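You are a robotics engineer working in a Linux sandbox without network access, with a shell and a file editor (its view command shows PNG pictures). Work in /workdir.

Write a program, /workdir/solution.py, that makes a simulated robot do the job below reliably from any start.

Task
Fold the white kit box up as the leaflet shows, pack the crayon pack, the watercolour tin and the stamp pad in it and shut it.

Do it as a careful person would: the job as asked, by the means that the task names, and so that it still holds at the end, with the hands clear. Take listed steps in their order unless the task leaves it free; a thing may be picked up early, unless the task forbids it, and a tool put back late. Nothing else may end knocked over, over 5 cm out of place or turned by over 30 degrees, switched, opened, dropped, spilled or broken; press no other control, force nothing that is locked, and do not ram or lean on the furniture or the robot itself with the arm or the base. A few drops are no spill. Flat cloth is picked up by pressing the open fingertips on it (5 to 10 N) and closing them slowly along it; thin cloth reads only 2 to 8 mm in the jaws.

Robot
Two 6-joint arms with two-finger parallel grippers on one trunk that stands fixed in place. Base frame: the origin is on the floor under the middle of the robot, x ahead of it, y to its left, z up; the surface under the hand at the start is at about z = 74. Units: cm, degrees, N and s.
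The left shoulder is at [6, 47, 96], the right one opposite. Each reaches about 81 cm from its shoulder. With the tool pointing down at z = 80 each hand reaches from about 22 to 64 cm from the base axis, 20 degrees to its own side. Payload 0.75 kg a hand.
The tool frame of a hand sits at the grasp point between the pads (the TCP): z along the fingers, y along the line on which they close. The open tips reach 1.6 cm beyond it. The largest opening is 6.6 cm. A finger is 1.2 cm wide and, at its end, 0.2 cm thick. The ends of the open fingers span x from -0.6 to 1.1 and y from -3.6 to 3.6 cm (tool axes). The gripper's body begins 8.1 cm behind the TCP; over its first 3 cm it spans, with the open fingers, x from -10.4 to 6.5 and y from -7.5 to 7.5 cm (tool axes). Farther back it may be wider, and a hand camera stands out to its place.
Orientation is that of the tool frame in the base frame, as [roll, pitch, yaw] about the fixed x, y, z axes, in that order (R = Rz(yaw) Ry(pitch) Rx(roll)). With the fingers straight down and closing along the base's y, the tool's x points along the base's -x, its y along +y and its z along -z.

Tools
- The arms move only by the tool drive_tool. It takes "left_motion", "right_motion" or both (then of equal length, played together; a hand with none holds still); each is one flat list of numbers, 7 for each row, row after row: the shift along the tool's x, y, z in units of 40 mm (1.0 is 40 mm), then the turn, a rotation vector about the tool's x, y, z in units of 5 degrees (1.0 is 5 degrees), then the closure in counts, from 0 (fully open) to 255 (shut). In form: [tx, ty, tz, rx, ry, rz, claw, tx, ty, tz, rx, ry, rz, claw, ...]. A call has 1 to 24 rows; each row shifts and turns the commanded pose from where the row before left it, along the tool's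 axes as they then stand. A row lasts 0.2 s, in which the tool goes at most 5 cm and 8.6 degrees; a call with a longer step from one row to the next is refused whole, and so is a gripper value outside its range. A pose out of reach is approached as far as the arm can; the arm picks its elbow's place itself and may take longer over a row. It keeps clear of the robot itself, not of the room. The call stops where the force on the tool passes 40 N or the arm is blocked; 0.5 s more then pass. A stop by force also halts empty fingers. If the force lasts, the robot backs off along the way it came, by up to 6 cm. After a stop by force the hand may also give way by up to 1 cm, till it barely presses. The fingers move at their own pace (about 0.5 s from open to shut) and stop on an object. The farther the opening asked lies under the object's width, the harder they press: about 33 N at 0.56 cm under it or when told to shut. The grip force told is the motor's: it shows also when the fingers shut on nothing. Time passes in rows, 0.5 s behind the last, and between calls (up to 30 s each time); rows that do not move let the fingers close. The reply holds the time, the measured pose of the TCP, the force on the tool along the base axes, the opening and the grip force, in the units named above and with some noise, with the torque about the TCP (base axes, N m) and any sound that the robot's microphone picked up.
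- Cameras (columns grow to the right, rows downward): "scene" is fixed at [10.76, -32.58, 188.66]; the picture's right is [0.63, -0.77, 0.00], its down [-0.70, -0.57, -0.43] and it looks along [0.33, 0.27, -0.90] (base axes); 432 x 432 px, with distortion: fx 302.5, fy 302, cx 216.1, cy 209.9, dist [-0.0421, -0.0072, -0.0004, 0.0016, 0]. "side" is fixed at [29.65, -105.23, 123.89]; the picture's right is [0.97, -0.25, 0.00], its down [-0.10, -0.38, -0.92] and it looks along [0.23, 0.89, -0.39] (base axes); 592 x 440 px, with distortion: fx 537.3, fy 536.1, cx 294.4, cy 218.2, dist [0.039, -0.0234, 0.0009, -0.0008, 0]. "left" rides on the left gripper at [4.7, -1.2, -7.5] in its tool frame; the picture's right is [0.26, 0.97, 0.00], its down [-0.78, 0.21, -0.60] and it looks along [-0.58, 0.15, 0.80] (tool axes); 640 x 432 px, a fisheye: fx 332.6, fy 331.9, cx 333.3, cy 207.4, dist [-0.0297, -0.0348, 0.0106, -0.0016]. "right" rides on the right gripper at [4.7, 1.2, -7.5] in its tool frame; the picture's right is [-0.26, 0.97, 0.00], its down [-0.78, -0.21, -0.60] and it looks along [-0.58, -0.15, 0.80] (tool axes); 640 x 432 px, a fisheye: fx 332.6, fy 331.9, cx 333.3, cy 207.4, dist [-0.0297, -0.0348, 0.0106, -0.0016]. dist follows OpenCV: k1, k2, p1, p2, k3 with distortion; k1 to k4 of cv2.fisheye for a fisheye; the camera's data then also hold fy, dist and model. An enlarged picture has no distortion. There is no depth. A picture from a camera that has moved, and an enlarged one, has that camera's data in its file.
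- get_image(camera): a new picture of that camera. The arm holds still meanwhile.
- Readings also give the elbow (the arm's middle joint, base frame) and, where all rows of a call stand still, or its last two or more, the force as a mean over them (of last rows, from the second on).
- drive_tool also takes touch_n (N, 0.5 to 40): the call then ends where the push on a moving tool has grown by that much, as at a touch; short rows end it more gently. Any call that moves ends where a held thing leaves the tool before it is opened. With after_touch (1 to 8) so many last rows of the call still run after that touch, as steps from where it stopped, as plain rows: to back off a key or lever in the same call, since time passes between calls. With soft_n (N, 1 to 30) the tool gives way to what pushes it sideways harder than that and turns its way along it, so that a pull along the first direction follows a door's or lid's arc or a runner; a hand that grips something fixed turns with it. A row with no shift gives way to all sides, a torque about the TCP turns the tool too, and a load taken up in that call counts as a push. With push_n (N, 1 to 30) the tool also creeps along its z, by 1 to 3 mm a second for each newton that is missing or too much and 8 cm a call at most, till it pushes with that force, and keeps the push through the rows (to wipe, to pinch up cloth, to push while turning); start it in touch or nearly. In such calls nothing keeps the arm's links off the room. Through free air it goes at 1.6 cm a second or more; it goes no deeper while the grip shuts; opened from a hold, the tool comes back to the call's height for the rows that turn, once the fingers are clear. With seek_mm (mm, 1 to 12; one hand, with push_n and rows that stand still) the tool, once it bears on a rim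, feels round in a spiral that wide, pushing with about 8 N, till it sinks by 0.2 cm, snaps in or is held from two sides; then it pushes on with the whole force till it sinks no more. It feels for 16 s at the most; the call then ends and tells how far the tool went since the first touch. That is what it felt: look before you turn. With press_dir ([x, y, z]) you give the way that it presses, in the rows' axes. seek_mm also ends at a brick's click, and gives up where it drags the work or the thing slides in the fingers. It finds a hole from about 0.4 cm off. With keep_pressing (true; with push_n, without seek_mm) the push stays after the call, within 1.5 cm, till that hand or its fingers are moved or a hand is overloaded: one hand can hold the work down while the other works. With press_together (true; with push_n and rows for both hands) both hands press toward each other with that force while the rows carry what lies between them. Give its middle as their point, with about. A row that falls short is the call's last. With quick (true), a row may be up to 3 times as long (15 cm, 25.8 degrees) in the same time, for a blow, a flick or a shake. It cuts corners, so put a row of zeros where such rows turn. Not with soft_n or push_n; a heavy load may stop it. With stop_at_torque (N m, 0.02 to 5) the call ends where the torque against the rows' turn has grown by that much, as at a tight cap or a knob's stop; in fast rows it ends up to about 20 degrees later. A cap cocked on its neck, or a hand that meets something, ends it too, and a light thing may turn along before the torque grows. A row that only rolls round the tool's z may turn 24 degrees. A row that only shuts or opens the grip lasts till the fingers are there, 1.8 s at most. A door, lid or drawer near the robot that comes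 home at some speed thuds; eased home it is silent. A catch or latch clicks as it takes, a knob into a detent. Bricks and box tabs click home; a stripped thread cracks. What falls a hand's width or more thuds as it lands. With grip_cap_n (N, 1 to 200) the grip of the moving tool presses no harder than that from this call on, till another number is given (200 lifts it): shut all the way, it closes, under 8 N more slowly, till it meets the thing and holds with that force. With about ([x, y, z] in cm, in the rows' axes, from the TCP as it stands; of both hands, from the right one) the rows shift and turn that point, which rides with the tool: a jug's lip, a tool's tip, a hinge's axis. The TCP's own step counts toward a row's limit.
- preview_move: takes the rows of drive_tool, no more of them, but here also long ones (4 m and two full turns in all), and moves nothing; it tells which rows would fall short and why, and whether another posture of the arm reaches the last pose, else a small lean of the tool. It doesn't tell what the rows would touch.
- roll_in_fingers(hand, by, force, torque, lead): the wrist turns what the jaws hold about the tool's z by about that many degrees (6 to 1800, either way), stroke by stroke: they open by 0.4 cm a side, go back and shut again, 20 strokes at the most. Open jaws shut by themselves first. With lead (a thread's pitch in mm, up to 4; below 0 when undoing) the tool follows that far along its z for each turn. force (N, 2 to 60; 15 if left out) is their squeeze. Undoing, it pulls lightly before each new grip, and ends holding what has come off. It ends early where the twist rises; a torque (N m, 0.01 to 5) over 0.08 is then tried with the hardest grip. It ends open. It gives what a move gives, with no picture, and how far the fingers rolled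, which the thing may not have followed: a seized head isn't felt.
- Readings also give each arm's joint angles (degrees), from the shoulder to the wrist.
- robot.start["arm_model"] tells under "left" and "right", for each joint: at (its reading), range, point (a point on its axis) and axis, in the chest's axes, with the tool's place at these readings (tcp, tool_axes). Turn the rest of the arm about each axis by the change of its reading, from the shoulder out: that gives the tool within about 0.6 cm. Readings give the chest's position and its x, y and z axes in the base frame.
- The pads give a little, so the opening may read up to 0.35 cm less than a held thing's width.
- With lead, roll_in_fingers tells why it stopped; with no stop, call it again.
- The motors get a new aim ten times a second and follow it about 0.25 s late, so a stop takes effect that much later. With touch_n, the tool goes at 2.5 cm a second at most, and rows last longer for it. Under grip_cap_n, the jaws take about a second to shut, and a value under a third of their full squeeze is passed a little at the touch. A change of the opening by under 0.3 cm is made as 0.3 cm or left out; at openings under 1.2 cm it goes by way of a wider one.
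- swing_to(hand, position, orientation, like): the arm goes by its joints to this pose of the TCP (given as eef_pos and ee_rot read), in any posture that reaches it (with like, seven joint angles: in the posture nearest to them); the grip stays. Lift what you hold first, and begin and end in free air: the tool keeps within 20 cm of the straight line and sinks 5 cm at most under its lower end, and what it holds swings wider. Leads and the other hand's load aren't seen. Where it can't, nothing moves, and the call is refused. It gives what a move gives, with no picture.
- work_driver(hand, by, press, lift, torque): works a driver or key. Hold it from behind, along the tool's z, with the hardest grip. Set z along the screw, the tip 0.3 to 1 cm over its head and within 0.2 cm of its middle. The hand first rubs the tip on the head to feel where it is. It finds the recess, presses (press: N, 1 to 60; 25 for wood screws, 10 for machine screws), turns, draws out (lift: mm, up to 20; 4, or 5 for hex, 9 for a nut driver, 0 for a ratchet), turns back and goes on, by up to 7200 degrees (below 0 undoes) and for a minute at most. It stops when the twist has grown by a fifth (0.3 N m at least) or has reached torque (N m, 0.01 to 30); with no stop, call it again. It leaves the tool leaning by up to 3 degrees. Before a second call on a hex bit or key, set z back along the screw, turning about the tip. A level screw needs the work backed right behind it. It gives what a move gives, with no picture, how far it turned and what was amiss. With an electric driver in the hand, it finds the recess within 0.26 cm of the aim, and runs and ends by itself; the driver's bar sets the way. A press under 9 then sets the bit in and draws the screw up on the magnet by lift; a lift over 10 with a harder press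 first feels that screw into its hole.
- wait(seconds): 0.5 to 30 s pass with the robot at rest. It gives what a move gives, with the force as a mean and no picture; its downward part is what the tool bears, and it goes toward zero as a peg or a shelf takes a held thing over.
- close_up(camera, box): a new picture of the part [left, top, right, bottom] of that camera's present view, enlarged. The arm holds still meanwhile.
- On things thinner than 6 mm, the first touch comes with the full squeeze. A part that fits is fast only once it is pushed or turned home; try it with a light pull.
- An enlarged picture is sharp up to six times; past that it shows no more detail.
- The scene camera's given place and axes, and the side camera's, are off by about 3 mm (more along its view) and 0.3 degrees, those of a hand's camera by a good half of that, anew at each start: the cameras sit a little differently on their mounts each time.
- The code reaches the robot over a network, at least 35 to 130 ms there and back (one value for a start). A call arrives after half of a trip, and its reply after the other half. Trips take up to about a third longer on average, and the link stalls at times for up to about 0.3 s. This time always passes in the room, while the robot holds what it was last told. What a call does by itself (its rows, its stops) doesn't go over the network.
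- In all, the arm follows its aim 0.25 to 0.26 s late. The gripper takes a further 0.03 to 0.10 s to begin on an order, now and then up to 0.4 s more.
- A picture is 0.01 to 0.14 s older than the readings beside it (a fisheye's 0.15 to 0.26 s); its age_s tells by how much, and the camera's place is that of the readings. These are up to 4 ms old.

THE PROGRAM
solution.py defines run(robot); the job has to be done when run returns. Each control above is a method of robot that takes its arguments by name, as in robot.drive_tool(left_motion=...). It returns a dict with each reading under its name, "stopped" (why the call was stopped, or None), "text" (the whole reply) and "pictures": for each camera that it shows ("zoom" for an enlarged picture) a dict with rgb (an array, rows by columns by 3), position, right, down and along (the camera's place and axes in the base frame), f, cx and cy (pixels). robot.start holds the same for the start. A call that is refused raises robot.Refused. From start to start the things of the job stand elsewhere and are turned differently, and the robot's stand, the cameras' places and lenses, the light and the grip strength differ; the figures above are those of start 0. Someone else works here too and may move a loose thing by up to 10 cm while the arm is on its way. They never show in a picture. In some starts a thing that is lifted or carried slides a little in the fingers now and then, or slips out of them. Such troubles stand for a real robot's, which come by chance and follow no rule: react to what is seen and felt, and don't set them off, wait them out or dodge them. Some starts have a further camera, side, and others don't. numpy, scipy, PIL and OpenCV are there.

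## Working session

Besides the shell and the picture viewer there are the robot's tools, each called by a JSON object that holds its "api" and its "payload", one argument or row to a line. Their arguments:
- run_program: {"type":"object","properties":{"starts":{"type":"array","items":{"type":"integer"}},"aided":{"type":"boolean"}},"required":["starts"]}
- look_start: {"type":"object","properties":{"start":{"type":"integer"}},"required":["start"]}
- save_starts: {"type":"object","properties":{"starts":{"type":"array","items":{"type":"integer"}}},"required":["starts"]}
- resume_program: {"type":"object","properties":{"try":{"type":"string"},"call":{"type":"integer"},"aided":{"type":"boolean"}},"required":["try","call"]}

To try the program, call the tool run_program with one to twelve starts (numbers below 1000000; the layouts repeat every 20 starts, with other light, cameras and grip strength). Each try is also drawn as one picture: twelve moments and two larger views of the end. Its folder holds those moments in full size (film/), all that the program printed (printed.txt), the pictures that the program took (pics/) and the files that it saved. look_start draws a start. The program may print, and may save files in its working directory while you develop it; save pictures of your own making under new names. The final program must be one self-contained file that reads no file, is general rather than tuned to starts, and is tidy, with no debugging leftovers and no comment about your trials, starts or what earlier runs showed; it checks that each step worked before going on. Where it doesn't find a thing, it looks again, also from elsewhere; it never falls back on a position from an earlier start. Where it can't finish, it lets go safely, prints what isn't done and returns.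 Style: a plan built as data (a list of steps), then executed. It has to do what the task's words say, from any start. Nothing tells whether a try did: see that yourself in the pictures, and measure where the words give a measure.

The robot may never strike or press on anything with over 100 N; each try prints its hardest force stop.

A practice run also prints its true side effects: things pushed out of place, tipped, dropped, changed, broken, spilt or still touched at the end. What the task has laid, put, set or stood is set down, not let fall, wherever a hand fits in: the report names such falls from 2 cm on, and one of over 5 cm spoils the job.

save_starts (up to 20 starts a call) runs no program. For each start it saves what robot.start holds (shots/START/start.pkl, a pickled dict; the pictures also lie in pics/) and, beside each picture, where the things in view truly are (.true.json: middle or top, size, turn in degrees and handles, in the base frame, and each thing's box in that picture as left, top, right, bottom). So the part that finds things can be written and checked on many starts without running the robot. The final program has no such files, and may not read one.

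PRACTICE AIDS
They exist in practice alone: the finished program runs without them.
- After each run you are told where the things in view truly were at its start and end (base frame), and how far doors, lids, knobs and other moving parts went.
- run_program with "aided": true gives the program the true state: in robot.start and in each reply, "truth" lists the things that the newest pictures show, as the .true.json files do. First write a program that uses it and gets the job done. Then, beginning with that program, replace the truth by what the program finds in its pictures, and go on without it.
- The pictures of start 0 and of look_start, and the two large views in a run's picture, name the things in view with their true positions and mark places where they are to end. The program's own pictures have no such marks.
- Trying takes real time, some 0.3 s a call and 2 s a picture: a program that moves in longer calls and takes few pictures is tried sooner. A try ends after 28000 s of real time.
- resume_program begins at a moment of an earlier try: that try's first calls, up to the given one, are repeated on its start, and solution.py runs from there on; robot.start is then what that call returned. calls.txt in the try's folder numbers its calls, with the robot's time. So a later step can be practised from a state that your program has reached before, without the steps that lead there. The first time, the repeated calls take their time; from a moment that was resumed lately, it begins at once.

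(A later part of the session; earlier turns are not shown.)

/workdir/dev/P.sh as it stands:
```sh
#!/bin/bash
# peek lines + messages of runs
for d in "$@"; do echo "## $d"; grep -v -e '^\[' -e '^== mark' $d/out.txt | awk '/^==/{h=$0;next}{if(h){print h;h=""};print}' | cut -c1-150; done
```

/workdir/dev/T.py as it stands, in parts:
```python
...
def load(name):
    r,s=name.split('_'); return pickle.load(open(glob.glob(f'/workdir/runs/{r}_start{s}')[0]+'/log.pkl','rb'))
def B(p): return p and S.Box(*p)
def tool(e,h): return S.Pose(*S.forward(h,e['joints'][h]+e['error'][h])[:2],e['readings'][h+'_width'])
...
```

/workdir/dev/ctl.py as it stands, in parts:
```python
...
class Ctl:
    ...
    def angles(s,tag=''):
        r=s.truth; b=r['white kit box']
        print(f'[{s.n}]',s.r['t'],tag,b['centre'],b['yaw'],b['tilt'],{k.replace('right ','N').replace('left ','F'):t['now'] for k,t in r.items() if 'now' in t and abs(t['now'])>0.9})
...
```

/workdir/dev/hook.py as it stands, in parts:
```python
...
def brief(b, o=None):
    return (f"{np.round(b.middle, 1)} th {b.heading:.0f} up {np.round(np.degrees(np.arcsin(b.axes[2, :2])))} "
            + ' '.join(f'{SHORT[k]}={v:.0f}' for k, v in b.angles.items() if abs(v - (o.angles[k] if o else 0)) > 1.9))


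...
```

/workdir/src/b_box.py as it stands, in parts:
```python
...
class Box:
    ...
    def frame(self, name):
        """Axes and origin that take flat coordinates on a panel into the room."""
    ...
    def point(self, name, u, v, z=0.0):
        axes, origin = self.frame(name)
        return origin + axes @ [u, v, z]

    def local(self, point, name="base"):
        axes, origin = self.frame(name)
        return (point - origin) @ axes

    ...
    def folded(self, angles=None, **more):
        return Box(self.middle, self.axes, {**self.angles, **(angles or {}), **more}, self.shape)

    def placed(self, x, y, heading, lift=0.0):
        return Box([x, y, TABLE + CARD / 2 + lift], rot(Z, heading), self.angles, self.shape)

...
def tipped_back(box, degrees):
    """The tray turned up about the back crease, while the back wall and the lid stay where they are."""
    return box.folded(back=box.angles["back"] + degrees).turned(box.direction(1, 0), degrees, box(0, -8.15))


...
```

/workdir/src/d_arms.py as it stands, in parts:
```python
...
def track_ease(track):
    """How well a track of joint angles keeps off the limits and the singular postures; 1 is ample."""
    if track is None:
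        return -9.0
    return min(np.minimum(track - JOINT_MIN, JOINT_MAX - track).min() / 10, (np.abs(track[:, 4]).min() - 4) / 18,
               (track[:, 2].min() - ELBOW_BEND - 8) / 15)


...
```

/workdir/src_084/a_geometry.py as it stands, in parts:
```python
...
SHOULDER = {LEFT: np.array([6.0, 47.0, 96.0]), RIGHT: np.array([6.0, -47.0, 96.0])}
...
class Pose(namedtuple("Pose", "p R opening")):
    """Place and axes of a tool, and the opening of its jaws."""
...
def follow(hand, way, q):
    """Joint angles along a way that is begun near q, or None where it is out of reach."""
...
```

{"api": "run_program", "payload": {
  "starts": [10,13,15,16,19],
  "aided": true
}}

```text
start 10: the program ran to its end; ended at 998 s after 764 calls; force stops 0; side effects: none; picture: runs/089_start10/film.png
truly, at the start (base frame, cm): white kit box middle [44.8, -3.3, 74.1], turned 151.0 degrees; crayon pack middle [32.3, 32.9, 75.4], turned -85.0 degrees; white kit box inside top [44.8, -3.4, 74.3], turned 151.0 degrees; watercolour tin middle [41.5, 33.2, 75.4], turned -90.0 degrees; stamp pad middle [50.7, 33.6, 75.5], turned -84.0 degrees; white kit box right back ear middle [29.1, -6.8, 74.1], turned to 0.0 degrees (shut 90.0, open 0.0); white kit box right side middle [34.3, 2.6, 74.1], turned to 0.0 degrees (shut 90.0, open 0.0); white kit box right lid wing middle [24.8, -16.7, 74.1], turned to 0.0 degrees (shut 90.0, open 0.0); white kit box back wall middle [39.6, -12.8, 74.1], turned to -0.0 degrees (shut 90.0, open 0.0); white kit box right front ear middle [39.6, 12.0, 74.1], turned to -0.0 degrees (shut 90.0, open 0.0); goods board middle [41.5, 33.2, 74.3], turned -88.0 degrees; white kit box lid middle [34.5, -21.7, 74.1], turned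 to 0.0 degrees (shut 90.0, open 0.0); white kit box front wall middle [50.1, 6.2, 74.1], turned to -0.0 degrees (shut 90.0, open 0.0); white kit box wall top middle [51.6, 8.8, 74.1], turned to -0.0 degrees (shut 90.0, open 0.0); white kit box left back ear middle [50.1, -18.6, 74.1], turned to 0.0 degrees (shut 90.0, open 0.0); white kit box inner wall middle [53.0, 11.3, 74.1], turned to -0.0 degrees (shut 90.0, open 0.0)
truly, at the end (base frame, cm): white kit box middle [38.1, 2.1, 74.1], turned 179.0 degrees; crayon pack middle [32.3, 32.9, 75.4], turned -85.0 degrees; white kit box inside top [38.1, 1.9, 74.3], turned 179.0 degrees; watercolour tin middle [41.5, 33.2, 75.4], turned -90.0 degrees; stamp pad middle [50.7, 33.6, 75.5], turned -84.0 degrees; white kit box lid flap middle [37.5, -24.2, 86.3], turned to 56.1 degrees (shut 90.0, open 0.0); goods board middle [41.5, 33.2, 74.3], turned -88.0 degrees; white kit box wall top middle [38.3, 9.9, 79.5], turned to 79.2 degrees (shut 90.0, open 0.0); white kit box right lid wing middle [29.1, -16.6, 82.0], turned to 98.6 degrees (shut 90.0, open 0.0); white kit box right front ear middle [31.8, 10.1, 76.9], turned to 89.6 degrees (shut 90.0, open 0.0); white kit box front wall middle [38.3, 10.3, 76.8], turned to 89.6 degrees (shut 90.0, open 0.0); white kit box inner wall middle [38.3, 9.5, 77.0], turned to 99.9 degrees (shut 90.0, open 0.0); white kit box lid middle [37.7, -17.5, 80.1], turned to 9.5 degrees (shut 90.0, open 0.0); white kit box left front ear middle [44.8, 9.8, 76.9], turned to 89.6 degrees (shut 90.0, open 0.0); white kit box right side middle [28.7, 2.3, 76.8], turned to 88.7 degrees (shut 90.0, open 0.0); white kit box left lid wing middle [47.6, -17.1, 81.8], turned to 63.0 degrees (shut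 90.0, open 0.0)
truly, parts that move: white kit box right back ear turns from 90 (shut) to 0 (open) degrees: 0 at the start, -1.1 to 156.9 on the way, 90.5 at the end; white kit box right side turns from 90 (shut) to 0 (open) degrees: 0 at the start, 0 to 135 on the way, 88.7 at the end; white kit box right lid wing turns from 90 (shut) to 0 (open) degrees: 0 at the start, 0 to 167.9 on the way, 98.6 at the end; white kit box back wall turns from 90 (shut) to 0 (open) degrees: -0 at the start, -1.2 to 83.4 on the way, 21.9 at the end; white kit box right front ear turns from 90 (shut) to 0 (open) degrees: -0 at the start, -1 to 145.6 on the way, 89.6 at the end; white kit box lid turns from 90 (shut) to 0 (open) degrees: 0 at the start, -3.1 to 88.2 on the way, 9.5 at the end; white kit box front wall turns from 90 (shut) to 0 (open) degrees: -0 at the start, -2 to 91 on the way, 89.6 at the end; white kit box wall top turns from 90 (shut) to 0 (open) degrees: -0 at the start, -1.2 to 81 on the way, 79.2 at the end

start 13: the program ran to its end; ended at 1200 s after 942 calls; force stops 2, the hardest at 56 N; side effects: none; picture: runs/089_start13/film.png
truly, at the start (base frame, cm): white kit box middle [39.9, -0.3, 74.1], turned -152.0 degrees; crayon pack middle [37.3, 30.4, 75.4], turned -79.0 degrees; white kit box inside top [40.0, -0.5, 74.3], turned -152.0 degrees; watercolour tin middle [46.4, 31.6, 75.4], turned -84.0 degrees; stamp pad middle [55.5, 32.9, 75.5], turned -78.0 degrees; white kit box right side middle [29.2, -5.9, 74.1], turned to 0.0 degrees (shut 90.0, open 0.0); white kit box back wall middle [45.0, -9.9, 74.1], turned to -0.0 degrees (shut 90.0, open 0.0); white kit box front wall middle [34.8, 9.3, 74.1], turned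 to -0.0 degrees (shut 90.0, open 0.0); white kit box right back ear middle [34.3, -15.4, 74.1], turned to 0.0 degrees (shut 90.0, open 0.0); white kit box right front ear middle [24.2, 3.6, 74.1], turned to -0.0 degrees (shut 90.0, open 0.0); white kit box wall top middle [33.4, 11.9, 74.1], turned to -0.0 degrees (shut 90.0, open 0.0); white kit box left side middle [50.6, 5.3, 74.1], turned to 0.0 degrees (shut 90.0, open 0.0); white kit box inner wall middle [32.1, 14.5, 74.1], turned to -0.0 degrees (shut 90.0, open 0.0); white kit box left back ear middle [55.6, -4.2, 74.1], turned to 0.0 degrees (shut 90.0, open 0.0); white kit box left front ear middle [45.5, 14.8, 74.1], turned to -0.0 degrees (shut 90.0, open 0.0); white kit box lid middle [49.8, -19.0, 74.1], turned to -0.0 degrees (shut 90.0, open 0.0)
truly, at the end (base frame, cm): white kit box middle [38.6, 2.4, 74.1], turned -176.0 degrees; crayon pack middle [34.7, 2.3, 75.1], turned -86.0 degrees; white kit box inside top [38.6, 2.2, 74.3], turned -176.0 degrees; watercolour tin middle [41.5, 3.0, 75.1], turned -86.0 degrees; stamp pad middle [38.0, 2.5, 76.9], turned -86.0 degrees; white kit box wall top middle [38.1, 10.2, 79.5], turned to 78.6 degrees (shut 90.0, open 0.0); goods board middle [46.3, 31.6, 74.3], turned -82.0 degrees; white kit box right front ear middle [31.6, 9.8, 76.8], turned to 89.6 degrees (shut 90.0, open 0.0); white kit box front wall middle [38.1, 10.5, 76.8], turned to 89.6 degrees (shut 90.0, open 0.0); white kit box inner wall middle [38.1, 9.8, 77.0], turned to 100.4 degrees (shut 90.0, open 0.0); white kit box lid flap middle [38.1, 9.4, 76.7], turned to 85.6 degrees (shut 90.0, open 0.0); white kit box left front ear middle [44.5, 10.6, 76.7], turned to 89.6 degrees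 (shut 90.0, open 0.0); white kit box lid middle [38.6, 1.7, 79.2], turned to 94.2 degrees (shut 90.0, open 0.0); white kit box right side middle [29.2, 1.8, 76.8], turned to 89.7 degrees (shut 90.0, open 0.0); white kit box right lid wing middle [29.9, 1.4, 77.1], turned to 96.4 degrees (shut 90.0, open 0.0); white kit box left lid wing middle [47.2, 2.5, 77.1], turned to 101.1 degrees (shut 90.0, open 0.0)
truly, parts that move: white kit box right side turns from 90 (shut) to 0 (open) degrees: 0 at the start, 0 to 136.3 on the way, 89.7 at the end; white kit box back wall turns from 90 (shut) to 0 (open) degrees: -0 at the start, -1.3 to 90.6 on the way, 87.9 at the end; white kit box front wall turns from 90 (shut) to 0 (open) degrees: -0 at the start, -0.9 to 90.6 on the way, 89.6 at the end; white kit box right back ear turns from 90 (shut) to 0 (open) degrees: 0 at the start, -2.6 to 157.5 on the way, 90.3 at the end; white kit box right front ear turns from 90 (shut) to 0 (open) degrees: -0 at the start, -2.5 to 147.4 on the way, 89.6 at the end; white kit box wall top turns from 90 (shut) to 0 (open) degrees: -0 at the start, -1.7 to 80.8 on the way, 78.6 at the end; white kit box left side turns from 90 (shut) to 0 (open) degrees: 0 at the start, 0 to 135.9 on the way, 91 at the end; white kit box inner wall turns from 90 (shut) to 0 (open) degrees: -0 at the start, -0 to 137.1 on the way, 100.4 at the end

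start 15: the program ran to its end; ended at 1032 s after 748 calls; force stops 0; side effects: none; picture: runs/089_start15/film.png
truly, at the start (base frame, cm): white kit box middle [39.2, -3.2, 74.1], turned -154.0 degrees; crayon pack middle [36.4, 36.6, 75.4], turned -92.0 degrees; white kit box inside top [39.2, -3.3, 74.3], turned -154.0 degrees; watercolour tin middle [45.6, 35.8, 75.4], turned -97.0 degrees; stamp pad middle [54.8, 35.0, 75.5], turned -91.0 degrees; white kit box right front ear middle [23.6, 1.3, 74.1], turned to -0.0 degrees (shut 90.0, open 0.0); white kit box front wall middle [34.5, 6.6, 74.1], turned to -0.0 degrees (shut 90.0, open 0.0); white kit box wall top middle [33.2, 9.2, 74.1], turned to -0.0 degrees (shut 90.0, open 0.0); white kit box right side middle [28.3, -8.4, 74.1], turned to 0.0 degrees (shut 90.0, open 0.0); white kit box inner wall middle [31.9, 11.9, 74.1], turned to -0.0 degrees (shut 90.0, open 0.0); white kit box right back ear middle [33.0, -18.1, 74.1], turned to 0.0 degrees (shut 90.0, open 0.0); white kit box left front ear middle [45.3, 11.7, 74.1], turned to -0.0 degrees (shut 90.0, open 0.0); white kit box back wall middle [43.9, -12.9, 74.1], turned to -0.0 degrees (shut 90.0, open 0.0); white kit box left side middle [50.0, 2.1, 74.1], turned to 0.0 degrees (shut 90.0, open 0.0); goods board middle [45.6, 35.8, 74.3], turned -95.0 degrees; white kit box left back ear middle [54.7, -7.6, 74.1], turned to 0.0 degrees (shut 90.0, open 0.0)
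truly, at the end (base frame, cm): white kit box middle [38.4, 2.3, 74.1], turned 178.0 degrees; crayon pack middle [36.4, 36.6, 75.4], turned -92.0 degrees; white kit box inside top [38.4, 2.2, 74.3], turned 178.0 degrees; watercolour tin middle [45.6, 35.8, 75.4], turned -97.0 degrees; stamp pad middle [54.8, 35.0, 75.5], turned -91.0 degrees; white kit box lid flap middle [37.6, -24.3, 85.7], turned to 55.9 degrees (shut 90.0, open 0.0); white kit box wall top middle [38.7, 10.2, 79.5], turned to 79.2 degrees (shut 90.0, open 0.0); white kit box right front ear middle [32.2, 10.4, 76.9], turned to 89.6 degrees (shut 90.0, open 0.0); white kit box right lid wing middle [29.3, -16.5, 81.7], turned to 100.6 degrees (shut 90.0, open 0.0); goods board middle [45.6, 35.8, 74.3], turned -95.0 degrees; white kit box front wall middle [38.7, 10.5, 76.8], turned to 89.6 degrees (shut 90.0, open 0.0); white kit box inner wall middle [38.7, 9.8, 77.0], turned to 99.8 degrees (shut 90.0, open 0.0); white kit box lid middle [37.8, -17.5, 79.8], turned to 9.0 degrees (shut 90.0, open 0.0); white kit box left front ear middle [45.2, 10.0, 76.9], turned to 89.6 degrees (shut 90.0, open 0.0); white kit box right side middle [29.0, 2.6, 76.8], turned to 89.0 degrees (shut 90.0, open 0.0); white kit box left lid wing middle [47.7, -17.2, 81.5], turned to 63.3 degrees (shut 90.0, open 0.0)
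truly, parts that move: white kit box right front ear turns from 90 (shut) to 0 (open) degrees: -0 at the start, -1.3 to 145.3 on the way, 89.6 at the end; white kit box front wall turns from 90 (shut) to 0 (open) degrees: -0 at the start, -1.7 to 91.2 on the way, 89.6 at the end; white kit box wall top turns from 90 (shut) to 0 (open) degrees: -0 at the start, -2.3 to 81.2 on the way, 79.2 at the end; white kit box right side turns from 90 (shut) to 0 (open) degrees: 0 at the start, 0 to 135.2 on the way, 89 at the end; white kit box inner wall turns from 90 (shut) to 0 (open) degrees: -0 at the start, -0 to 138 on the way, 99.8 at the end; white kit box right back ear turns from 90 (shut) to 0 (open) degrees: 0 at the start, -1.4 to 156.2 on the way, 90.2 at the end; white kit box left front ear turns from 90 (shut) to 0 (open) degrees: -0 at the start, -3.5 to 146.8 on the way, 89.6 at the end; white kit box back wall turns from 90 (shut) to 0 (open) degrees: -0 at the start, -1.3 to 83.6 on the way, 20.8 at the end

start 16: the program ran to its end; ended at 602 s after 445 calls; force stops 1, the hardest at 40 N; side effects: none; picture: runs/089_start16/film.png
truly, at the start (base frame, cm): white kit box middle [43.1, -2.4, 74.1], turned 159.0 degrees; crayon pack middle [35.7, 37.0, 75.4], turned -110.0 degrees; white kit box inside top [43.0, -2.6, 74.3], turned 159.0 degrees; watercolour tin middle [44.1, 33.4, 75.4], turned -115.0 degrees; stamp pad middle [52.6, 29.7, 75.5], turned -109.0 degrees; goods board middle [44.1, 33.4, 74.3], turned -113.0 degrees; white kit box right side middle [31.8, 1.8, 74.1], turned to 0.0 degrees (shut 90.0, open 0.0); white kit box right back ear middle [28.0, -8.2, 74.1], turned to 0.0 degrees (shut 90.0,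 open 0.0); white kit box inner wall middle [49.0, 13.2, 74.1], turned to -0.0 degrees (shut 90.0, open 0.0); white kit box right front ear middle [35.6, 11.9, 74.1], turned to -0.0 degrees (shut 90.0, open 0.0); white kit box wall top middle [48.0, 10.5, 74.1], turned to -0.0 degrees (shut 90.0, open 0.0); white kit box back wall middle [39.3, -12.6, 74.1], turned to -0.0 degrees (shut 90.0, open 0.0); white kit box front wall middle [46.9, 7.7, 74.1], turned to -0.0 degrees (shut 90.0, open 0.0); white kit box right lid wing middle [25.2, -18.6, 74.1], turned to 0.0 degrees (shut 90.0, open 0.0); white kit box lid middle [35.6, -22.2, 74.1], turned to 0.0 degrees (shut 90.0, open 0.0); white kit box left side middle [54.4, -6.7, 74.1], turned to 0.0 degrees (shut 90.0, open 0.0)
truly, at the end (base frame, cm): white kit box middle [42.5, -27.5, 74.1], turned 150.0 degrees; crayon pack middle [35.7, 37.0, 75.4], turned -110.0 degrees; white kit box inside top [42.4, -27.7, 74.3], turned 150.0 degrees; watercolour tin middle [44.1, 33.4, 75.4], turned -115.0 degrees; stamp pad middle [52.6, 29.7, 75.5], turned -109.0 degrees; white kit box lid flap middle [27.6, -52.9, 82.6], turned to 0.4 degrees (shut 90.0, open 0.0); white kit box left lid wing middle [41.6, -50.8, 79.1], turned to 1.1 degrees (shut 90.0, open 0.0); white kit box lid middle [32.3, -45.0, 79.0], turned to -1.2 degrees (shut 90.0, open 0.0); white kit box left back ear middle [44.5, -37.7, 77.2], turned to 91.4 degrees (shut 90.0, open 0.0); white kit box right lid wing middle [22.6, -39.7, 79.1], turned to 0.8 degrees (shut 90.0, open 0.0); white kit box back wall middle [37.1, -36.7, 75.2], turned to 22.6 degrees (shut 90.0, open 0.0); goods board middle [44.1, 33.4, 74.3], turned -113.0 degrees;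 white kit box right back ear middle [32.5, -30.7, 77.3], turned to 90.9 degrees (shut 90.0, open 0.0); white kit box left side middle [50.9, -32.5, 76.8], turned to 80.9 degrees (shut 90.0, open 0.0); white kit box right side middle [33.9, -22.5, 76.8], turned to 79.4 degrees (shut 90.0, open 0.0); white kit box left front ear middle [52.5, -24.1, 77.2], turned to 86.8 degrees (shut 90.0, open 0.0)
truly, parts that move: white kit box right side turns from 90 (shut) to 0 (open) degrees: 0 at the start, 0 to 134.4 on the way, 79.4 at the end; white kit box right back ear turns from 90 (shut) to 0 (open) degrees: 0 at the start, -0.5 to 157.6 on the way, 90.9 at the end; white kit box inner wall turns from 90 (shut) to 0 (open) degrees: -0 at the start, -0 to 137.7 on the way, 82.7 at the end; white kit box right front ear turns from 90 (shut) to 0 (open) degrees: -0 at the start, -0.9 to 147.7 on the way, 87.5 at the end; white kit box wall top turns from 90 (shut) to 0 (open) degrees: -0 at the start, -1.9 to 14.4 on the way, 1.2 at the end; white kit box back wall turns from 90 (shut) to 0 (open) degrees: -0 at the start, -1.3 to 83.3 on the way, 22.6 at the end; white kit box front wall turns from 90 (shut) to 0 (open) degrees: -0 at the start, -2.9 to 90.4 on the way, 51.9 at the end; white kit box right lid wing turns from 90 (shut) to 0 (open) degrees: 0 at the start, 0 to 1.4 on the way, 0.8 at the end

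start 19: the program ran to its end; ended at 1067 s after 783 calls; force stops 0; side effects: none; picture: runs/089_start19/film.png
truly, at the start (base frame, cm): white kit box middle [49.6, -1.4, 74.1], turned 175.0 degrees; crayon pack middle [34.5, 33.2, 75.4], turned -91.0 degrees; white kit box inside top [49.6, -1.6, 74.3], turned 175.0 degrees; watercolour tin middle [43.7, 32.5, 75.4], turned -96.0 degrees; stamp pad middle [52.9, 31.7, 75.5], turned -90.0 degrees; white kit box right side middle [37.6, -0.3, 74.1], turned to -0.0 degrees (shut 90.0, open 0.0); white kit box right back ear middle [36.6, -11.0, 74.1], turned to 0.0 degrees (shut 90.0, open 0.0); white kit box right front ear middle [38.6, 10.4, 74.1], turned to -0.0 degrees (shut 90.0, open 0.0); goods board middle [43.7, 32.5, 74.3], turned -94.0 degrees; white kit box right lid wing middle [36.6, -21.7, 74.1], turned to 0.0 degrees (shut 90.0, open 0.0); white kit box back wall middle [48.6, -12.2, 74.1], turned to 0.0 degrees (shut 90.0, open 0.0); white kit box front wall middle [50.6, 9.4, 74.1], turned to -0.0 degrees (shut 90.0, open 0.0); white kit box lid middle [47.6, -22.4, 74.1], turned to -0.0 degrees (shut 90.0, open 0.0); white kit box wall top middle [50.9, 12.3, 74.1], turned to -0.0 degrees (shut 90.0, open 0.0); white kit box inner wall middle [51.2, 15.3, 74.1], turned to -0.0 degrees (shut 90.0, open 0.0); white kit box left side middle [61.6, -2.6, 74.1], turned to -0.0 degrees (shut 90.0, open 0.0)
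truly, at the end (base frame, cm): white kit box middle [38.3, 2.5, 74.1], turned -177.0 degrees; crayon pack middle [34.5, 2.6, 75.1], turned -87.0 degrees; white kit box inside top [38.4, 2.4, 74.3], turned -177.0 degrees; watercolour tin middle [41.5, 2.9, 75.1], turned -86.0 degrees; stamp pad middle [38.1, 2.6, 76.9], turned -86.0 degrees; white kit box wall top middle [37.9, 10.4, 79.5], turned to 78.9 degrees (shut 90.0, open 0.0); goods board middle [43.7, 32.5, 74.3], turned -94.0 degrees; white kit box right front ear middle [31.5, 10.0, 76.8], turned to 89.6 degrees (shut 90.0, open 0.0); white kit box front wall middle [37.9, 10.7, 76.8], turned to 89.6 degrees (shut 90.0, open 0.0); white kit box inner wall middle [38.0, 10.0, 77.0], turned to 100.2 degrees (shut 90.0, open 0.0); white kit box lid flap middle [38.0, 9.5, 76.6], turned to 85.4 degrees (shut 90.0, open 0.0); white kit box left front ear middle [44.4, 10.7, 76.8], turned to 89.6 degrees (shut 90.0, open 0.0); white kit box lid middle [38.4, 1.8, 79.1], turned to 94.5 degrees (shut 90.0, open 0.0); white kit box right side middle [29.0, 2.0, 76.8], turned to 89.8 degrees (shut 90.0, open 0.0); white kit box right lid wing middle [29.8, 1.6, 77.1], turned to 100.3 degrees (shut 90.0, open 0.0); white kit box left lid wing middle [46.9, 2.5, 77.1], turned to 101.0 degrees (shut 90.0, open 0.0)
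truly, parts that move: white kit box right side turns from 90 (shut) to 0 (open) degrees: -0 at the start, -0 to 135.6 on the way, 89.8 at the end; white kit box right back ear turns from 90 (shut) to 0 (open) degrees: 0 at the start, -1.6 to 158 on the way, 89.9 at the end; white kit box right front ear turns from 90 (shut) to 0 (open) degrees: -0 at the start, -1.6 to 149.1 on the way, 89.6 at the end; white kit box right lid wing turns from 90 (shut) to 0 (open) degrees: 0 at the start, 0 to 170.6 on the way, 100.3 at the end; white kit box back wall turns from 90 (shut) to 0 (open) degrees: 0 at the start, -1.4 to 90.5 on the way, 87.8 at the end; white kit box front wall turns from 90 (shut) to 0 (open) degrees: -0 at the start, -2.4 to 90.6 on the way, 89.6 at the end; white kit box lid turns from 90 (shut) to 0 (open) degrees: -0 at the start, -3.1 to 94.5 on the way, 94.5 at the end; white kit box wall top turns from 90 (shut) to 0 (open) degrees: -0 at the start, -1.2 to 81.2 on the way, 78.9 at the end
```

```bash
cd /workdir; dev/P.sh runs/089_start{10,13,15,16,19} | grep -v -e 'held thing left' | cut -c1-135
```

```text
## runs/089_start10
== roll the inner wall over
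  ~389 wait 80 10 114 90 90 89 89 d[0.6 0.6]  L 5.2 4.4 4.6 w0.0 F10 R -5.5 7.3 3.9 w3.9 F-1
  ~393 wait 82 10 118 90 90 89 89 d[0.7 0.6]  L 5.1 4.4 4.4 w0.0 F7 R -5.5 7.2 3.6 w3.7 F8
  ~397 wait 85 8 123 90 90 89 89 d[0.8 0.7]  L 5.1 4.2 4.2 w0.0 F9 R -5.5 7.1 3.2 w3.3 F15
  ~403 wait 90 20 129 87 87 90 90 d[0.5 0. ]  R -5.7 6.7 1.0 w3.1 F3
  ~408 wait 90 21 129 87 87 90 90 d[-0.  -0.4]  R -5.6 6.8 1.4 w2.8 F2
  ~412 wait 90 28 128 88 88 90 90 d[-0.2 -0.4]  R -5.5 7.0 1.4 w2.2 F2
  ~416 wait 90 32 127 88 88 90 90 d[-0.3 -0.4]  R -5.6 7.1 1.4 w2.0 F1
  ~420 wait 90 40 126 88 88 90 90 d[-0.4 -0.3]  R -5.5 7.4 1.4 w1.6 F1
  ~423 jaws 91 56 123 88 88 90 90 d[-0.3 -0.6]  R -5.5 7.7 1.3 w0.8 F1
  ~439 wait 90 62 118 88 88 90 90 d[0.2 0.1]  L 4.8 5.5 5.9 w0.0 F16 R -5.1 7.6 1.5 w0.8 F2
  ~446 wait 90 72 108 88 88 90 90 d[0.2 0.1]  L 4.8 5.5 5.8 w0.0 F19 R -5.1 7.6 1.5 w0.8 F1
  ~453 wait 90 78 102 89 89 90 90 d[0.1 0.1]  L 4.9 5.5 5.8 w0.0 F20 R -5.2 7.6 1.3 w0.8 F2
  [455] TXT heard: click, click
  ~460 wait 90 81 99 89 89 90 90 d[0.1 0.2]  L 4.9 5.4 5.7 w0.0 F18 R -5.3 7.6 1.3 w0.8 F3
== flatten the wings
NOT DONE flatten the wings
END [38.2  1.7 74.1] th -2 up [-0.  0.] front=90 top=80 inner=100 back=25 lid=5 flap=58 near=89 NFE=90 NBE=91 NW=99 far=89 FFE=90 FBE=8
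## runs/089_start13
== crease the inner wall as a handle
  [64] TXT left hand out of reach, approached as far as the arm can: row 5 (row 5: the arm would meet the robot's body; short by 1.1 cm
  [65] TXT left hand out of reach, approached as far as the arm can: row 1 (row 1: the arm would meet the robot's body; short by 0.7 cm
  [66] TXT left hand out of reach, approached as far as the arm can: row 1 (row 1: the arm would meet the robot's body; short by 0.5 cm
  [67] TXT left hand out of reach, approached as far as the arm can: row 1 (row 1: the arm would meet the robot's body; short by 0.8 cm
== crease the back wall
crease the back wall: a way is beyond the left arm's joints
  [263] TXT stopped in row 4 (left hand): the force on the tool passed its limit at 47 N (the readings are from after the stop); the co
letting go: stopped in row 4 (left hand): the force on the tool passed its limit at 47 N 
crease the back wall: a way is beyond the left arm's joints
  [321] TXT stopped in row 4 (left hand): the force on the tool passed its limit at 56 N (the readings are from after the stop); the co
letting go: stopped in row 4 (left hand): the force on the tool passed its limit at 56 N 
== roll the inner wall over
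  ~532 wait 82 10 117 89 89 89 89 d[0.1 0.2]  L 4.8 3.0 3.3 w0.0 F8 R -6.1 7.1 4.1 w3.9 F1
  ~536 wait 84 9 122 90 90 89 89 d[0.2 0.2]  L 4.8 2.9 3.4 w0.0 F8 R -6.1 7.0 3.7 w3.7 F4
  ~541 wait 90 11 135 89 89 90 90 d[ 0.6 -0.1]  L 4.7 2.9 3.4 w0.0 F0 R -6.4 6.9 2.0 w3.2 F1
  ~546 wait 90 13 137 89 89 90 90 d[ 0.6 -0.2]  R -6.4 6.9 1.7 w3.0 F6
  ~550 wait 90 14 137 89 89 90 90 d[ 0.6 -0.3]  R -6.4 7.0 1.7 w2.8 F2
  ~555 wait 90 23 134 90 90 90 90 d[ 0.4 -0.5]  R -6.3 7.2 1.7 w2.3 F5
  ~559 wait 90 29 132 90 90 90 90 d[ 0.4 -0.6]  R -6.3 7.4 1.7 w2.0 F4
  ~563 wait 90 39 128 90 90 90 90 d[ 0.4 -0.4]  R -6.3 7.6 1.7 w1.6 F4
  ~566 jaws 91 56 123 90 90 90 90 d[ 0.4 -0.6]  R -6.3 7.9 1.7 w0.8 F4
  ~583 wait 90 63 117 88 88 90 90 d[ 0.4 -0.1]  L 4.5 5.5 5.8 w0.0 F14 R -6.2 8.0 1.6 w0.8 F5
  ~590 wait 90 71 109 88 88 90 90 d[ 0.5 -0.1]  L 4.5 5.5 5.7 w0.0 F16 R -6.2 8.0 1.4 w0.8 F2
  ~597 wait 90 72 108 88 88 90 90 d[ 0.4 -0.1]  L 4.5 5.5 5.7 w0.0 F19 R -6.3 8.0 1.3 w0.8 F2
  ~604 wait 90 75 105 89 89 90 90 d[ 0.4 -0.1]  L 4.4 5.5 5.7 w0.0 F19 R -6.3 8.0 1.3 w0.8 F2
  [607] TXT heard: click, click
  ~611 wait 90 81 100 89 89 90 90 d[ 0.5 -0.1]  L 4.4 5.5 5.6 w0.0 F22 R -6.3 8.0 1.3 w0.8 F5
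== shut the lid
END [38.1  2.5 74.1] th 3 up [-0.  0.] front=90 top=80 inner=100 back=87 lid=95 flap=87 near=90 NFE=90 NBE=92 NW=96 far=90 FFE=90 FBE=9
## runs/089_start15
== roll the inner wall over
  ~365 wait 83 9 118 90 90 89 89 d[0.3 0.7]  L 5.0 2.1 3.1 w0.0 F6 R -5.9 6.7 3.1 w4.0 F-3
  ~369 wait 89 10 133 89 89 90 90 d[0.8 0.7]  L 4.5 1.6 3.1 w0.0 F6 R -6.0 6.4 1.4 w3.5 F5
  ~373 wait 90 9 137 89 89 90 90 d[0.9 0.6]  L 4.5 1.6 3.1 w0.0 F7 R -6.1 6.4 1.0 w3.2 F7
  ~378 wait 90 14 136 89 89 90 90 d[ 0.5 -0.2]  R -6.2 6.5 0.4 w3.1 F5
  ~383 wait 90 21 133 89 89 90 90 d[ 0.3 -0.3]  R -6.1 6.6 0.4 w2.9 F-0
  ~387 wait 90 27 132 89 89 90 90 d[ 0.2 -0.4]  R -6.1 6.9 0.6 w2.3 F0
  ~391 wait 90 32 130 90 90 90 90 d[ 0.1 -0.3]  R -6.2 7.0 0.6 w2.0 F0
  ~395 wait 90 40 128 90 90 90 90 d[0.4 0.1] up[-0.  3.] R -6.2 7.1 0.6 w1.6 F2
  ~398 jaws 91 56 123 90 90 90 90 d[ 0.4 -0.3]  R -6.2 7.6 0.7 w0.8 F2
  ~415 wait 90 60 120 88 88 90 90 d[ 0.2 -0.1]  L 4.7 5.7 5.5 w0.0 F15 R -5.7 7.5 1.3 w0.8 F1
  ~422 wait 90 64 116 88 88 90 90 d[ 0.2 -0.1]  L 4.7 5.7 5.5 w0.0 F17 R -5.7 7.5 1.3 w0.8 F0
  ~429 wait 90 71 109 88 88 90 90 d[ 0.2 -0. ]  L 4.7 5.7 5.4 w0.0 F20 R -5.7 7.5 1.3 w0.8 F1
  ~436 wait 90 75 105 89 89 90 90 d[0.1 0. ]  L 4.7 5.7 5.4 w0.0 F20 R -5.7 7.5 1.3 w0.8 F-1
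  [439] TXT heard: click, click
  ~443 wait 90 81 99 89 89 90 90 d[0.2 0. ]  L 4.7 5.7 5.3 w0.0 F21 R -5.8 7.5 1.1 w0.8 F2
== flatten the wings
NOT DONE flatten the wings
END [38.3  1.8 74.1] th -2 up [ 0. -0.] front=90 top=80 inner=100 back=23 lid=6 flap=56 near=89 NFE=90 NBE=90 NW=101 far=89 FFE=90 FBE=
## runs/089_start16
== roll the inner wall over
  ~386 wait 83 10 117 89 89 89 89 d[0.3 0.6]  L 5.4 2.6 3.2 w0.0 F10 R -6.0 6.6 3.8 w3.9 F-2
  ~390 wait 88 9 125 87 88 89 89 d[0.6 0.5]  L 5.1 2.5 3.2 w0.0 F11 R -6.1 6.5 3.1 w3.6 F3
  ~394 wait 90 12 134 88 88 90 90 d[0.8 0.5]  L 5.0 2.3 3.2 w0.0 F10 R -6.2 6.5 1.9 w3.1 F10
  ~399 wait 90 7 136 88 88 90 90 d[ 0.5 -0.4] up[ 0. -8.] L 5.1 2.6 4.9 w0.0 F-4 R -6.5 6.5 0.2 w3.3 F6
  ~403 wait 90 7 137 88 88 90 90 d[ 0.6 -0.3] up[ 0. -8.] R -6.5 6.5 0.2 w3.3 F7
  ~407 wait 90 6 137 88 88 90 90 d[ 0.6 -0.2] up[-0. -8.] R -6.5 6.5 0.2 w3.3 F4
  ~411 wait 90 6 137 88 88 90 90 d[ 0.6 -0.1] up[-0. -8.] R -6.5 6.4 0.2 w3.3 F4
  ~415 wait 90 6 138 88 89 90 90 d[0.6 0.1] up[ 0. -8.] R -6.5 6.5 0.2 w3.3 F4
  ~418 jaws 90 6 138 88 89 90 90 d[0.6 0.1] up[ 0. -8.] R -6.5 6.5 0.2 w3.3 F5
roll the inner wall over: the jaws do not get down over the inner wall
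  [423] TXT stopped in row 2 (right hand): the force on the tool passed its limit at 40 N (the readings are from after the stop); the c
letting go: stopped in row 2 (right hand): the force on the tool passed its limit at 40 N 
Traceback (most recent call last):
  File "solution.py", line 1951, in carry_out
    step.action(job, **step.settings)
    ~~~~~~~~~~~^^^^^^^^^^^^^^^^^^^^^^
  File "solution.py", line 1591, in roll_over
    straddle_wall(job)
    ~~~~~~~~~~~~~^^^^^
  File "solution.py", line 1558, in straddle_wall
    raise Setback("the jaws do not get down over the inner wall")
<run_path>.Setback: the jaws do not get down over the inner wall

During handling of the above exception, another exception occurred:

Traceback (most recent call last):
  File "solution.py", line 1956, in <lambda>
    job.search(lambda: job.see(hands=HANDS))
                       ~~~~~~~^^^^^^^^^^^^^
  File "solution.py", line 2093, in dev_see
    if failure: raise failure
                ^^^^^^^^^^^^^
  File "solution.py", line 2080, in dev_see
    try: _see(job, expected, hands, lost)
         ~~~~^^^^^^^^^^^^^^^^^^^^^^^^^^^^
  File "solution.py", line 1168, in see
    raise Setback("the box is not seen")
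<run_path>.Setback: the box is not seen
    {} 
## runs/089_start19
== roll the inner wall over
  ~376 wait 83 11 116 89 89 89 89 d[-0.1  1. ]  L 5.8 1.8 3.3 w0.0 F6 R -5.3 6.4 3.7 w3.9 F-2
  ~380 wait 87 10 126 89 89 89 89 d[0.1 1. ]  L 5.6 1.6 3.3 w0.0 F6 R -5.6 6.1 2.6 w3.6 F6
  ~385 wait 90 12 137 89 89 90 90 d[0.5 0.9]  L 5.3 1.4 3.3 w0.0 F-1 R -6.0 6.1 0.8 w3.2 F1
  ~391 wait 90 14 135 89 89 90 90 d[0.1 0.2]  R -5.9 6.1 0.7 w3.2 F0
  ~396 wait 90 18 135 89 89 90 90 d[-0.1 -0.1]  R -5.8 6.3 0.6 w2.8 F1
  ~401 wait 90 28 132 90 90 90 90 d[-0.1  0. ] up[0. 2.] R -5.8 6.5 0.7 w2.3 F1
  ~405 wait 90 34 130 90 90 90 90 d[-0.1  0.2] up[-0.  3.] R -5.8 6.7 0.7 w2.0 F1
  ~409 wait 90 43 126 90 90 90 90 d[-0.2  0.2] up[0. 3.] R -5.8 6.9 0.7 w1.6 F1
  ~412 jaws 91 57 122 90 90 90 90 d[-0.1 -0.2]  R -5.8 7.3 0.7 w0.8 F1
  ~429 wait 90 60 119 88 88 90 90 d[-0.2  0.3]  L 5.4 5.5 5.8 w0.0 F15 R -5.2 7.2 1.4 w0.8 F-1
  ~436 wait 90 62 118 88 88 90 90 d[-0.1  0.3]  L 5.4 5.4 5.7 w0.0 F17 R -5.2 7.2 1.4 w0.8 F0
  ~443 wait 90 72 109 88 88 90 90 d[-0.1  0.3]  L 5.4 5.5 5.6 w0.0 F19 R -5.2 7.2 1.3 w0.8 F3
  ~450 wait 90 75 105 89 89 90 90 d[-0.1  0.3]  L 5.4 5.4 5.6 w0.0 F19 R -5.1 7.2 1.3 w0.8 F0
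  [452] TXT heard: click, click
  ~457 wait 90 81 99 89 89 90 90 d[-0.1  0.4]  L 5.4 5.4 5.6 w0.0 F22 R -5.1 7.2 1.3 w0.8 F0
== shut the lid
END [38.5  2.  74.1] th 3 up [-0. -0.] front=90 top=80 inner=100 back=87 lid=96 flap=87 near=90 NFE=90 NBE=94 NW=100 far=89 FFE=90 FBE=
```

```bash
cd /workdir; for s in 10 15 13 19; do echo "## $s"; awk '/== flatten/{p=1} /== square|== pack/{p=0} p' runs/089_start$s/out.txt | cut -c1-200 | sed 's/up \[[^]]*\]//; s/ e\[[^]]*\]//g' | head -9; done; awk '/== crease the back/{p=1} /== raise the front/{p=0} p' runs/089_start13/out.txt | cut -c1-210 | head -14
```

```text
## 10
== flatten the wings
[584] 752s approach: [38.3  2.5 74.1] th 3   | R [-11.3 -18.3  13.2] F[ 1  0 -4] w2.48
[591] 756s hold_back_wall: [38.4  1.9 77.1] th 3   | L [ -0.3 -11.    1.6] F[ 8 -6 19] w0.0
[596] 766s approach: [38.3  1.9 77.1] th 3   | L [ -0.2 -10.9   1.3] F[ 7 -5 17] w0.0
[607] 786s flatten_wings: [38.3  1.9 77.1] th 3  lid=5 NW=99 | L [ -0.2 -10.9   1.7] F[ 6 -2 18] w0.0
[612] 796s approach: [38.3  2.  77.1] th 3   | L [ -0.2 -11.    1.4] F[ 5 -1 16] w0.0
[623] 813s flatten_wings: [38.3  2.  77.1] th 3   | L [ -0.2 -11.    1.6] F[ 3  0 17] w0.0
[633] 828s carry_out: [38.   2.8 74.1] th -0  back=25 lid=10
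[637] 833s approach: [38.   2.8 74.1] th -0  back=22
## 15
== flatten the wings
[568] 774s approach: [38.7  2.4 74.1] th 2   | R [-11.3 -18.5  13.4] F[ 0  2 -4] w2.48
[575] 779s hold_back_wall: [38.7  1.9 77. ] th 2   | L [ -0.2 -11.1   1.8] F[ 11 -10  18] w0.0
[580] 789s approach: [38.7  1.9 77. ] th 2   | L [ -0.3 -11.1   1.7] F[ 7 -5 17] w0.0
[591] 810s flatten_wings: [38.7  1.9 77. ] th 2  lid=5 NW=101 | L [ -0.2 -11.1   1.7] F[ 4 -2 17] w0.0
[596] 820s approach: [38.7  1.9 77. ] th 2   | L [ -0.3 -11.1   1.7] F[ 4 -1 17] w0.0
[607] 838s flatten_wings: [38.7  1.9 77. ] th 2  FW=58 | L [ -0.2 -11.    1.6] F[ 1  3 17] w0.0
[617] 854s carry_out: [38.4  2.7 74.1] th -1  back=23 lid=10
[621] 859s approach: [38.4  2.7 74.1] th -1  
## 13
== flatten the wings
[736] 946s approach: [38.6  2.3 74.1] th 4   | R [-11.6 -18.6  13.2] F[ 0  1 -5] w2.49
[743] 951s hold_back_wall: [38.7  1.8 76.8] th 4   | L [ -0.2 -11.1   1.6] F[ 3 -3 17] w0.0
[748] 961s approach: [38.7  1.8 76.8] th 4   | L [ -0.1 -11.1   1.7] F[ 5 -4 18] w0.0
[759] 981s flatten_wings: [38.6  1.8 76.8] th 4  lid=5 NW=98 | L [ -0.3 -11.    1.7] F[ 4 -1 17] w0.0
[764] 990s approach: [38.6  1.9 76.8] th 4   | L [ -0.2 -11.    1.6] F[ 3  0 17] w0.0
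[775] 1008s flatten_wings: [38.6  1.9 76.8] th 4  FW=101 | L [ -0.3 -11.    1.7] F[ 3  1 17] w0.0
[785] 1024s carry_out: [38.6  2.4 74.1] th 4  back=22 lid=8 FBE=90
== mark 13 call 785 t 1024
## 19
== flatten the wings
[583] 813s approach: [38.2  2.7 74.1] th 3   | R [-11.4 -18.6  13.7] F[ 1  0 -5] w2.48
[590] 818s hold_back_wall: [38.3  2.2 76.7] th 3   | L [ -0.1 -10.9   1.7] F[ 7 -6 18] w0.0
[595] 829s approach: [38.3  2.2 76.7] th 3   | L [ -0.  -10.9   1.7] F[ 5 -5 18] w0.0
[606] 849s flatten_wings: [38.2  2.2 76.7] th 3  lid=5 NW=101 | L [ -0.  -10.8   1.7] F[ 4 -2 17] w0.0
[611] 859s approach: [38.2  2.2 76.7] th 3   | L [ -0.  -10.8   1.6] F[ 4 -1 17] w0.0
[622] 877s flatten_wings: [38.2  2.2 76.7] th 3  FW=101 | L [ -0.1 -10.7   1.7] F[ 4 -1 18] w0.0
[632] 893s carry_out: [38.2  2.7 74.1] th 4  back=22 lid=8
== mark 13 call 632 t 893
== crease the back wall
[243] 343s approach: [39.7 -5.3 74.2] th -22 up [ 0. -0.] 
[250] 349s take: [39.7 -5.9 74.2] th -22 up [0. 0.]  | L [-4.8 15.9  1.7] e[ 0.1 -0.3 -0.1] F[-6  2  4] w0.18
[256] 359s approach: [41.2 -2.4 74.2] th -35 up [0. 0.]  | L [-4.9 15.9  1.7] e[ 0.3 -0.  -0. ] F[-5 -2  6] w0.18
[262] 364s crease_back: [41.3 -2.4 74.2] th -35 up [0. 0.]  | L [-4.8 16.   1.7] e[ 0.3  0.  -0. ] F[-4 -2  6] w0.18 | R [  0.3 -12.6   0.5] e[ 0.1  0.2 -0. ] F[ 0  7 10] w0.0
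crease the back wall: a way is beyond the left arm's joints
  [263] TXT stopped in row 4 (left hand): the force on the tool passed its limit at 47 N (the readings are from after the stop); the commanded pose is now the measured one
letting go: stopped in row 4 (left hand): the force on the tool passed its limit at 47 N 
[278] 387s <lambda>: [41.8 -2.9 74.2] th -37 up [0. 0.] inner=38
[282] 393s approach: [41.8 -2.9 74.2] th -37 up [-0.  0.] 
[288] 398s take: [41.8 -2.9 74.2] th -37 up [-0.  0.]  | L [-10.3   0.3   2.9] e[0.1 0.1 0.1] F[-7  3  2] w0.18
[297] 408s bring: [39.3 -5.4 74.2] th -25 up [0. 0.] near=73
[301] 412s approach: [39.3 -5.4 74.2] th -25 up [-0. -0.] 
[308] 418s take: [39.4 -5.9 74.2] th -25 up [ 0. -0.] lid=-2 | L [-4.8 16.2  1.6] e[0.3 0.  0.1] F[-5  3  7] w0.18
```

```bash
cd /workdir; cat > tmp/p3.py <<'E'
import sys; sys.path.insert(0,'dev')
from T import *
import itertools
e=[e for e in load('089_13') if e['n']==262][0]; box=B(e['found']); print(S.brief(box), e['grips'], e['joints']['left'], e['error']['left'])
box2=box.placed(*box.place)
st=[S.tipped_back(box2.folded(back=0, lid=0, inner=min(box2.angles["inner"], 97 - box2.angles["top"] - d)), d) for d in np.linspace(0,84,9)[1:]]
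t=tool(e,'left'); ax=box.frame('inner')[0]; spot=box.local(t.p,'inner'); q=e['joints']['left']+e['error']['left']
for s in st:
    p=S.Pose(s.point('inner',*spot), s.frame('inner')[0]@ax.T@t.R,0); r=S.follow('left',[p],q)
    print(None if r is None else r[0], np.linalg.norm(p.p-20*p.R[:,2]-S.SHOULDER['left']).round(1))
    if r is not None: q=r[0]
for n in ('089_10','089_15','089_19','087_8','087_9','087_11','087_12','087_14','087_17','087_18'):
    e=[e for e in load(n) if e['caller']=='crease_back'][0]; box=B(e['found']); box2=box.placed(*box.place)
    t=tool(e,'left'); ax=box.frame('inner')[0]; spot=box.local(t.p,'inner'); q=e['joints']['left']+e['error']['left']
    st=[S.tipped_back(box2.folded(back=0, lid=0, inner=min(box2.angles["inner"], 97 - box2.angles["top"] - d)), d) for d in np.linspace(0,84,9)[1:]]
    P=[S.Pose(s.point('inner',*spot), s.frame('inner')[0]@ax.T@t.R,0) for s in st]
    print(n,np.round(box.place,1),e['grips'][0][3:5],max(np.linalg.norm(p.p-20*p.R[:,2]-S.SHOULDER['left']) for p in P).round(1),S.track_ease(S.follow('left',P,q)))
E
python3 tmp/p3.py; python3 dev/R.py 089_10 612 2>&1 | tail -1; cat dev/R.py | head -20
```

```text
[40.8 -2.2 74.1] th -35 up [0. 0.] top=4 inner=40 back=2 lid=-2 flap=2 near=74 NFE=87 NBE=91 NW=2 far=80 FFE=86 FBE=94 [('left', 'inner', (-5, 16.2), -78, -1, 0)] [ 23.8  49.9  82.8  54.7  57.9 -43.5] [-1.6 -0.4  0.3  3.   2.4 -0.7]
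[ 26.4  40.1  86.   46.3  55.6 -32.5] 48.2
[ 32.2  32.9  85.7  31.8  54.  -17.5] 48.3
[39.2 28.9 81.9 16.1 56.9 -1.6] 49.5
[47.1 28.5 74.7  1.7 64.4 12. ] 51.6
[ 55.2  32.1  63.4 -10.2  75.7  21.3] 54.4
[ 59.   35.5  53.4 -11.1  83.1  23.9] 56.5
[ 62.7  41.2  40.3 -11.5  91.   26. ] 58.7
None 60.8
089_10 [ 40.9  -2.2 -34.5] (-78, -1) 60.4 0.07372224550470523
089_15 [ 40.7  -2.2 -34.9] (-68, -1) 57.0 1.7844295657603557
089_19 [ 41.   -2.  -34.7] (-68, -1) 57.3 1.824502519269333
087_8 [ 40.8  -2.2 -34.9] (-68, -1) 57.2 1.7751108387150376
087_9 [ 40.9  -2.3 -34.3] (-68, -1) 57.8 1.734477462100064
087_11 [ 40.9  -2.1 -34.8] (-68, -1) 57.1 1.7729322561447622
087_12 [ 40.8  -2.3 -34.6] (-68, -1) 57.3 1.7123025384582513
087_14 [ 41.   -2.1 -34.6] (-68, -1) 57.5 1.8091797659431417
087_17 [ 40.8  -2.  -34.9] (-68, -1) 57.0 1.838031741032056
087_18 [ 40.9  -2.1 -34.9] (-68, -1) 57.1 1.794081895927218
[ 0.  4.  8.  1.  9.  1. 23. 16.  1.  4. 19. 10.  0.  5. 14.] [ 0.  4.  7.  1.  9.  1. 20. 16.  1.  3. 14. 10.  0.  4. 14.] 453.75864206387644
"""replay single logged looks with the present sources: python3 dev/R.py RUN_START N (draws); or from R import *"""
import sys; sys.path.insert(0,'/workdir/dev')
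from V import *
def thaw(x):
    if isinstance(x,tuple) and x and isinstance(x[0],str) and x[0]=='Box': return Box(*x[1:4])
    return x
def entries(name):
    r,s=name.split('_'); return load(f'{r}_start{s}')
FIX={}
class Rob3(Rob):
    def get(s,cam):
        have=[p for c,p,_ in s.e['shots'] if c==cam]; i=min(s.used.get(cam,0),len(have)-1); s.used[cam]=i+1
        return {'pictures':{cam:{**have[i],'rgb':cv2.imread(s.e['dir']+'/'+have[i]['rgb'])[...,::-1].copy()}}}
    def close_up(s,camera,box): return s.get(camera)
    def get_image(s,camera): return s.get(camera)
def setup(e,side=True):
    if e['dir'] not in FIX: FIX[e['dir']]=pickle.load(open(e['dir']+'/marks.pkl','rb'))[0]['cams']
    rob=Rob3(e); rob.used={}; rob.start['pictures']={k:v for k,v in FIX[e['dir']].items() if side or k!='side'}
    arms=Arms(rob); eyes=Eyes(arms); vars(eyes).update({k:thaw(v) for k,v in e['eyes'].items()})
    for h in HANDS: arms.arm[h].error=eyes.errors[SLOTS[h]]
```

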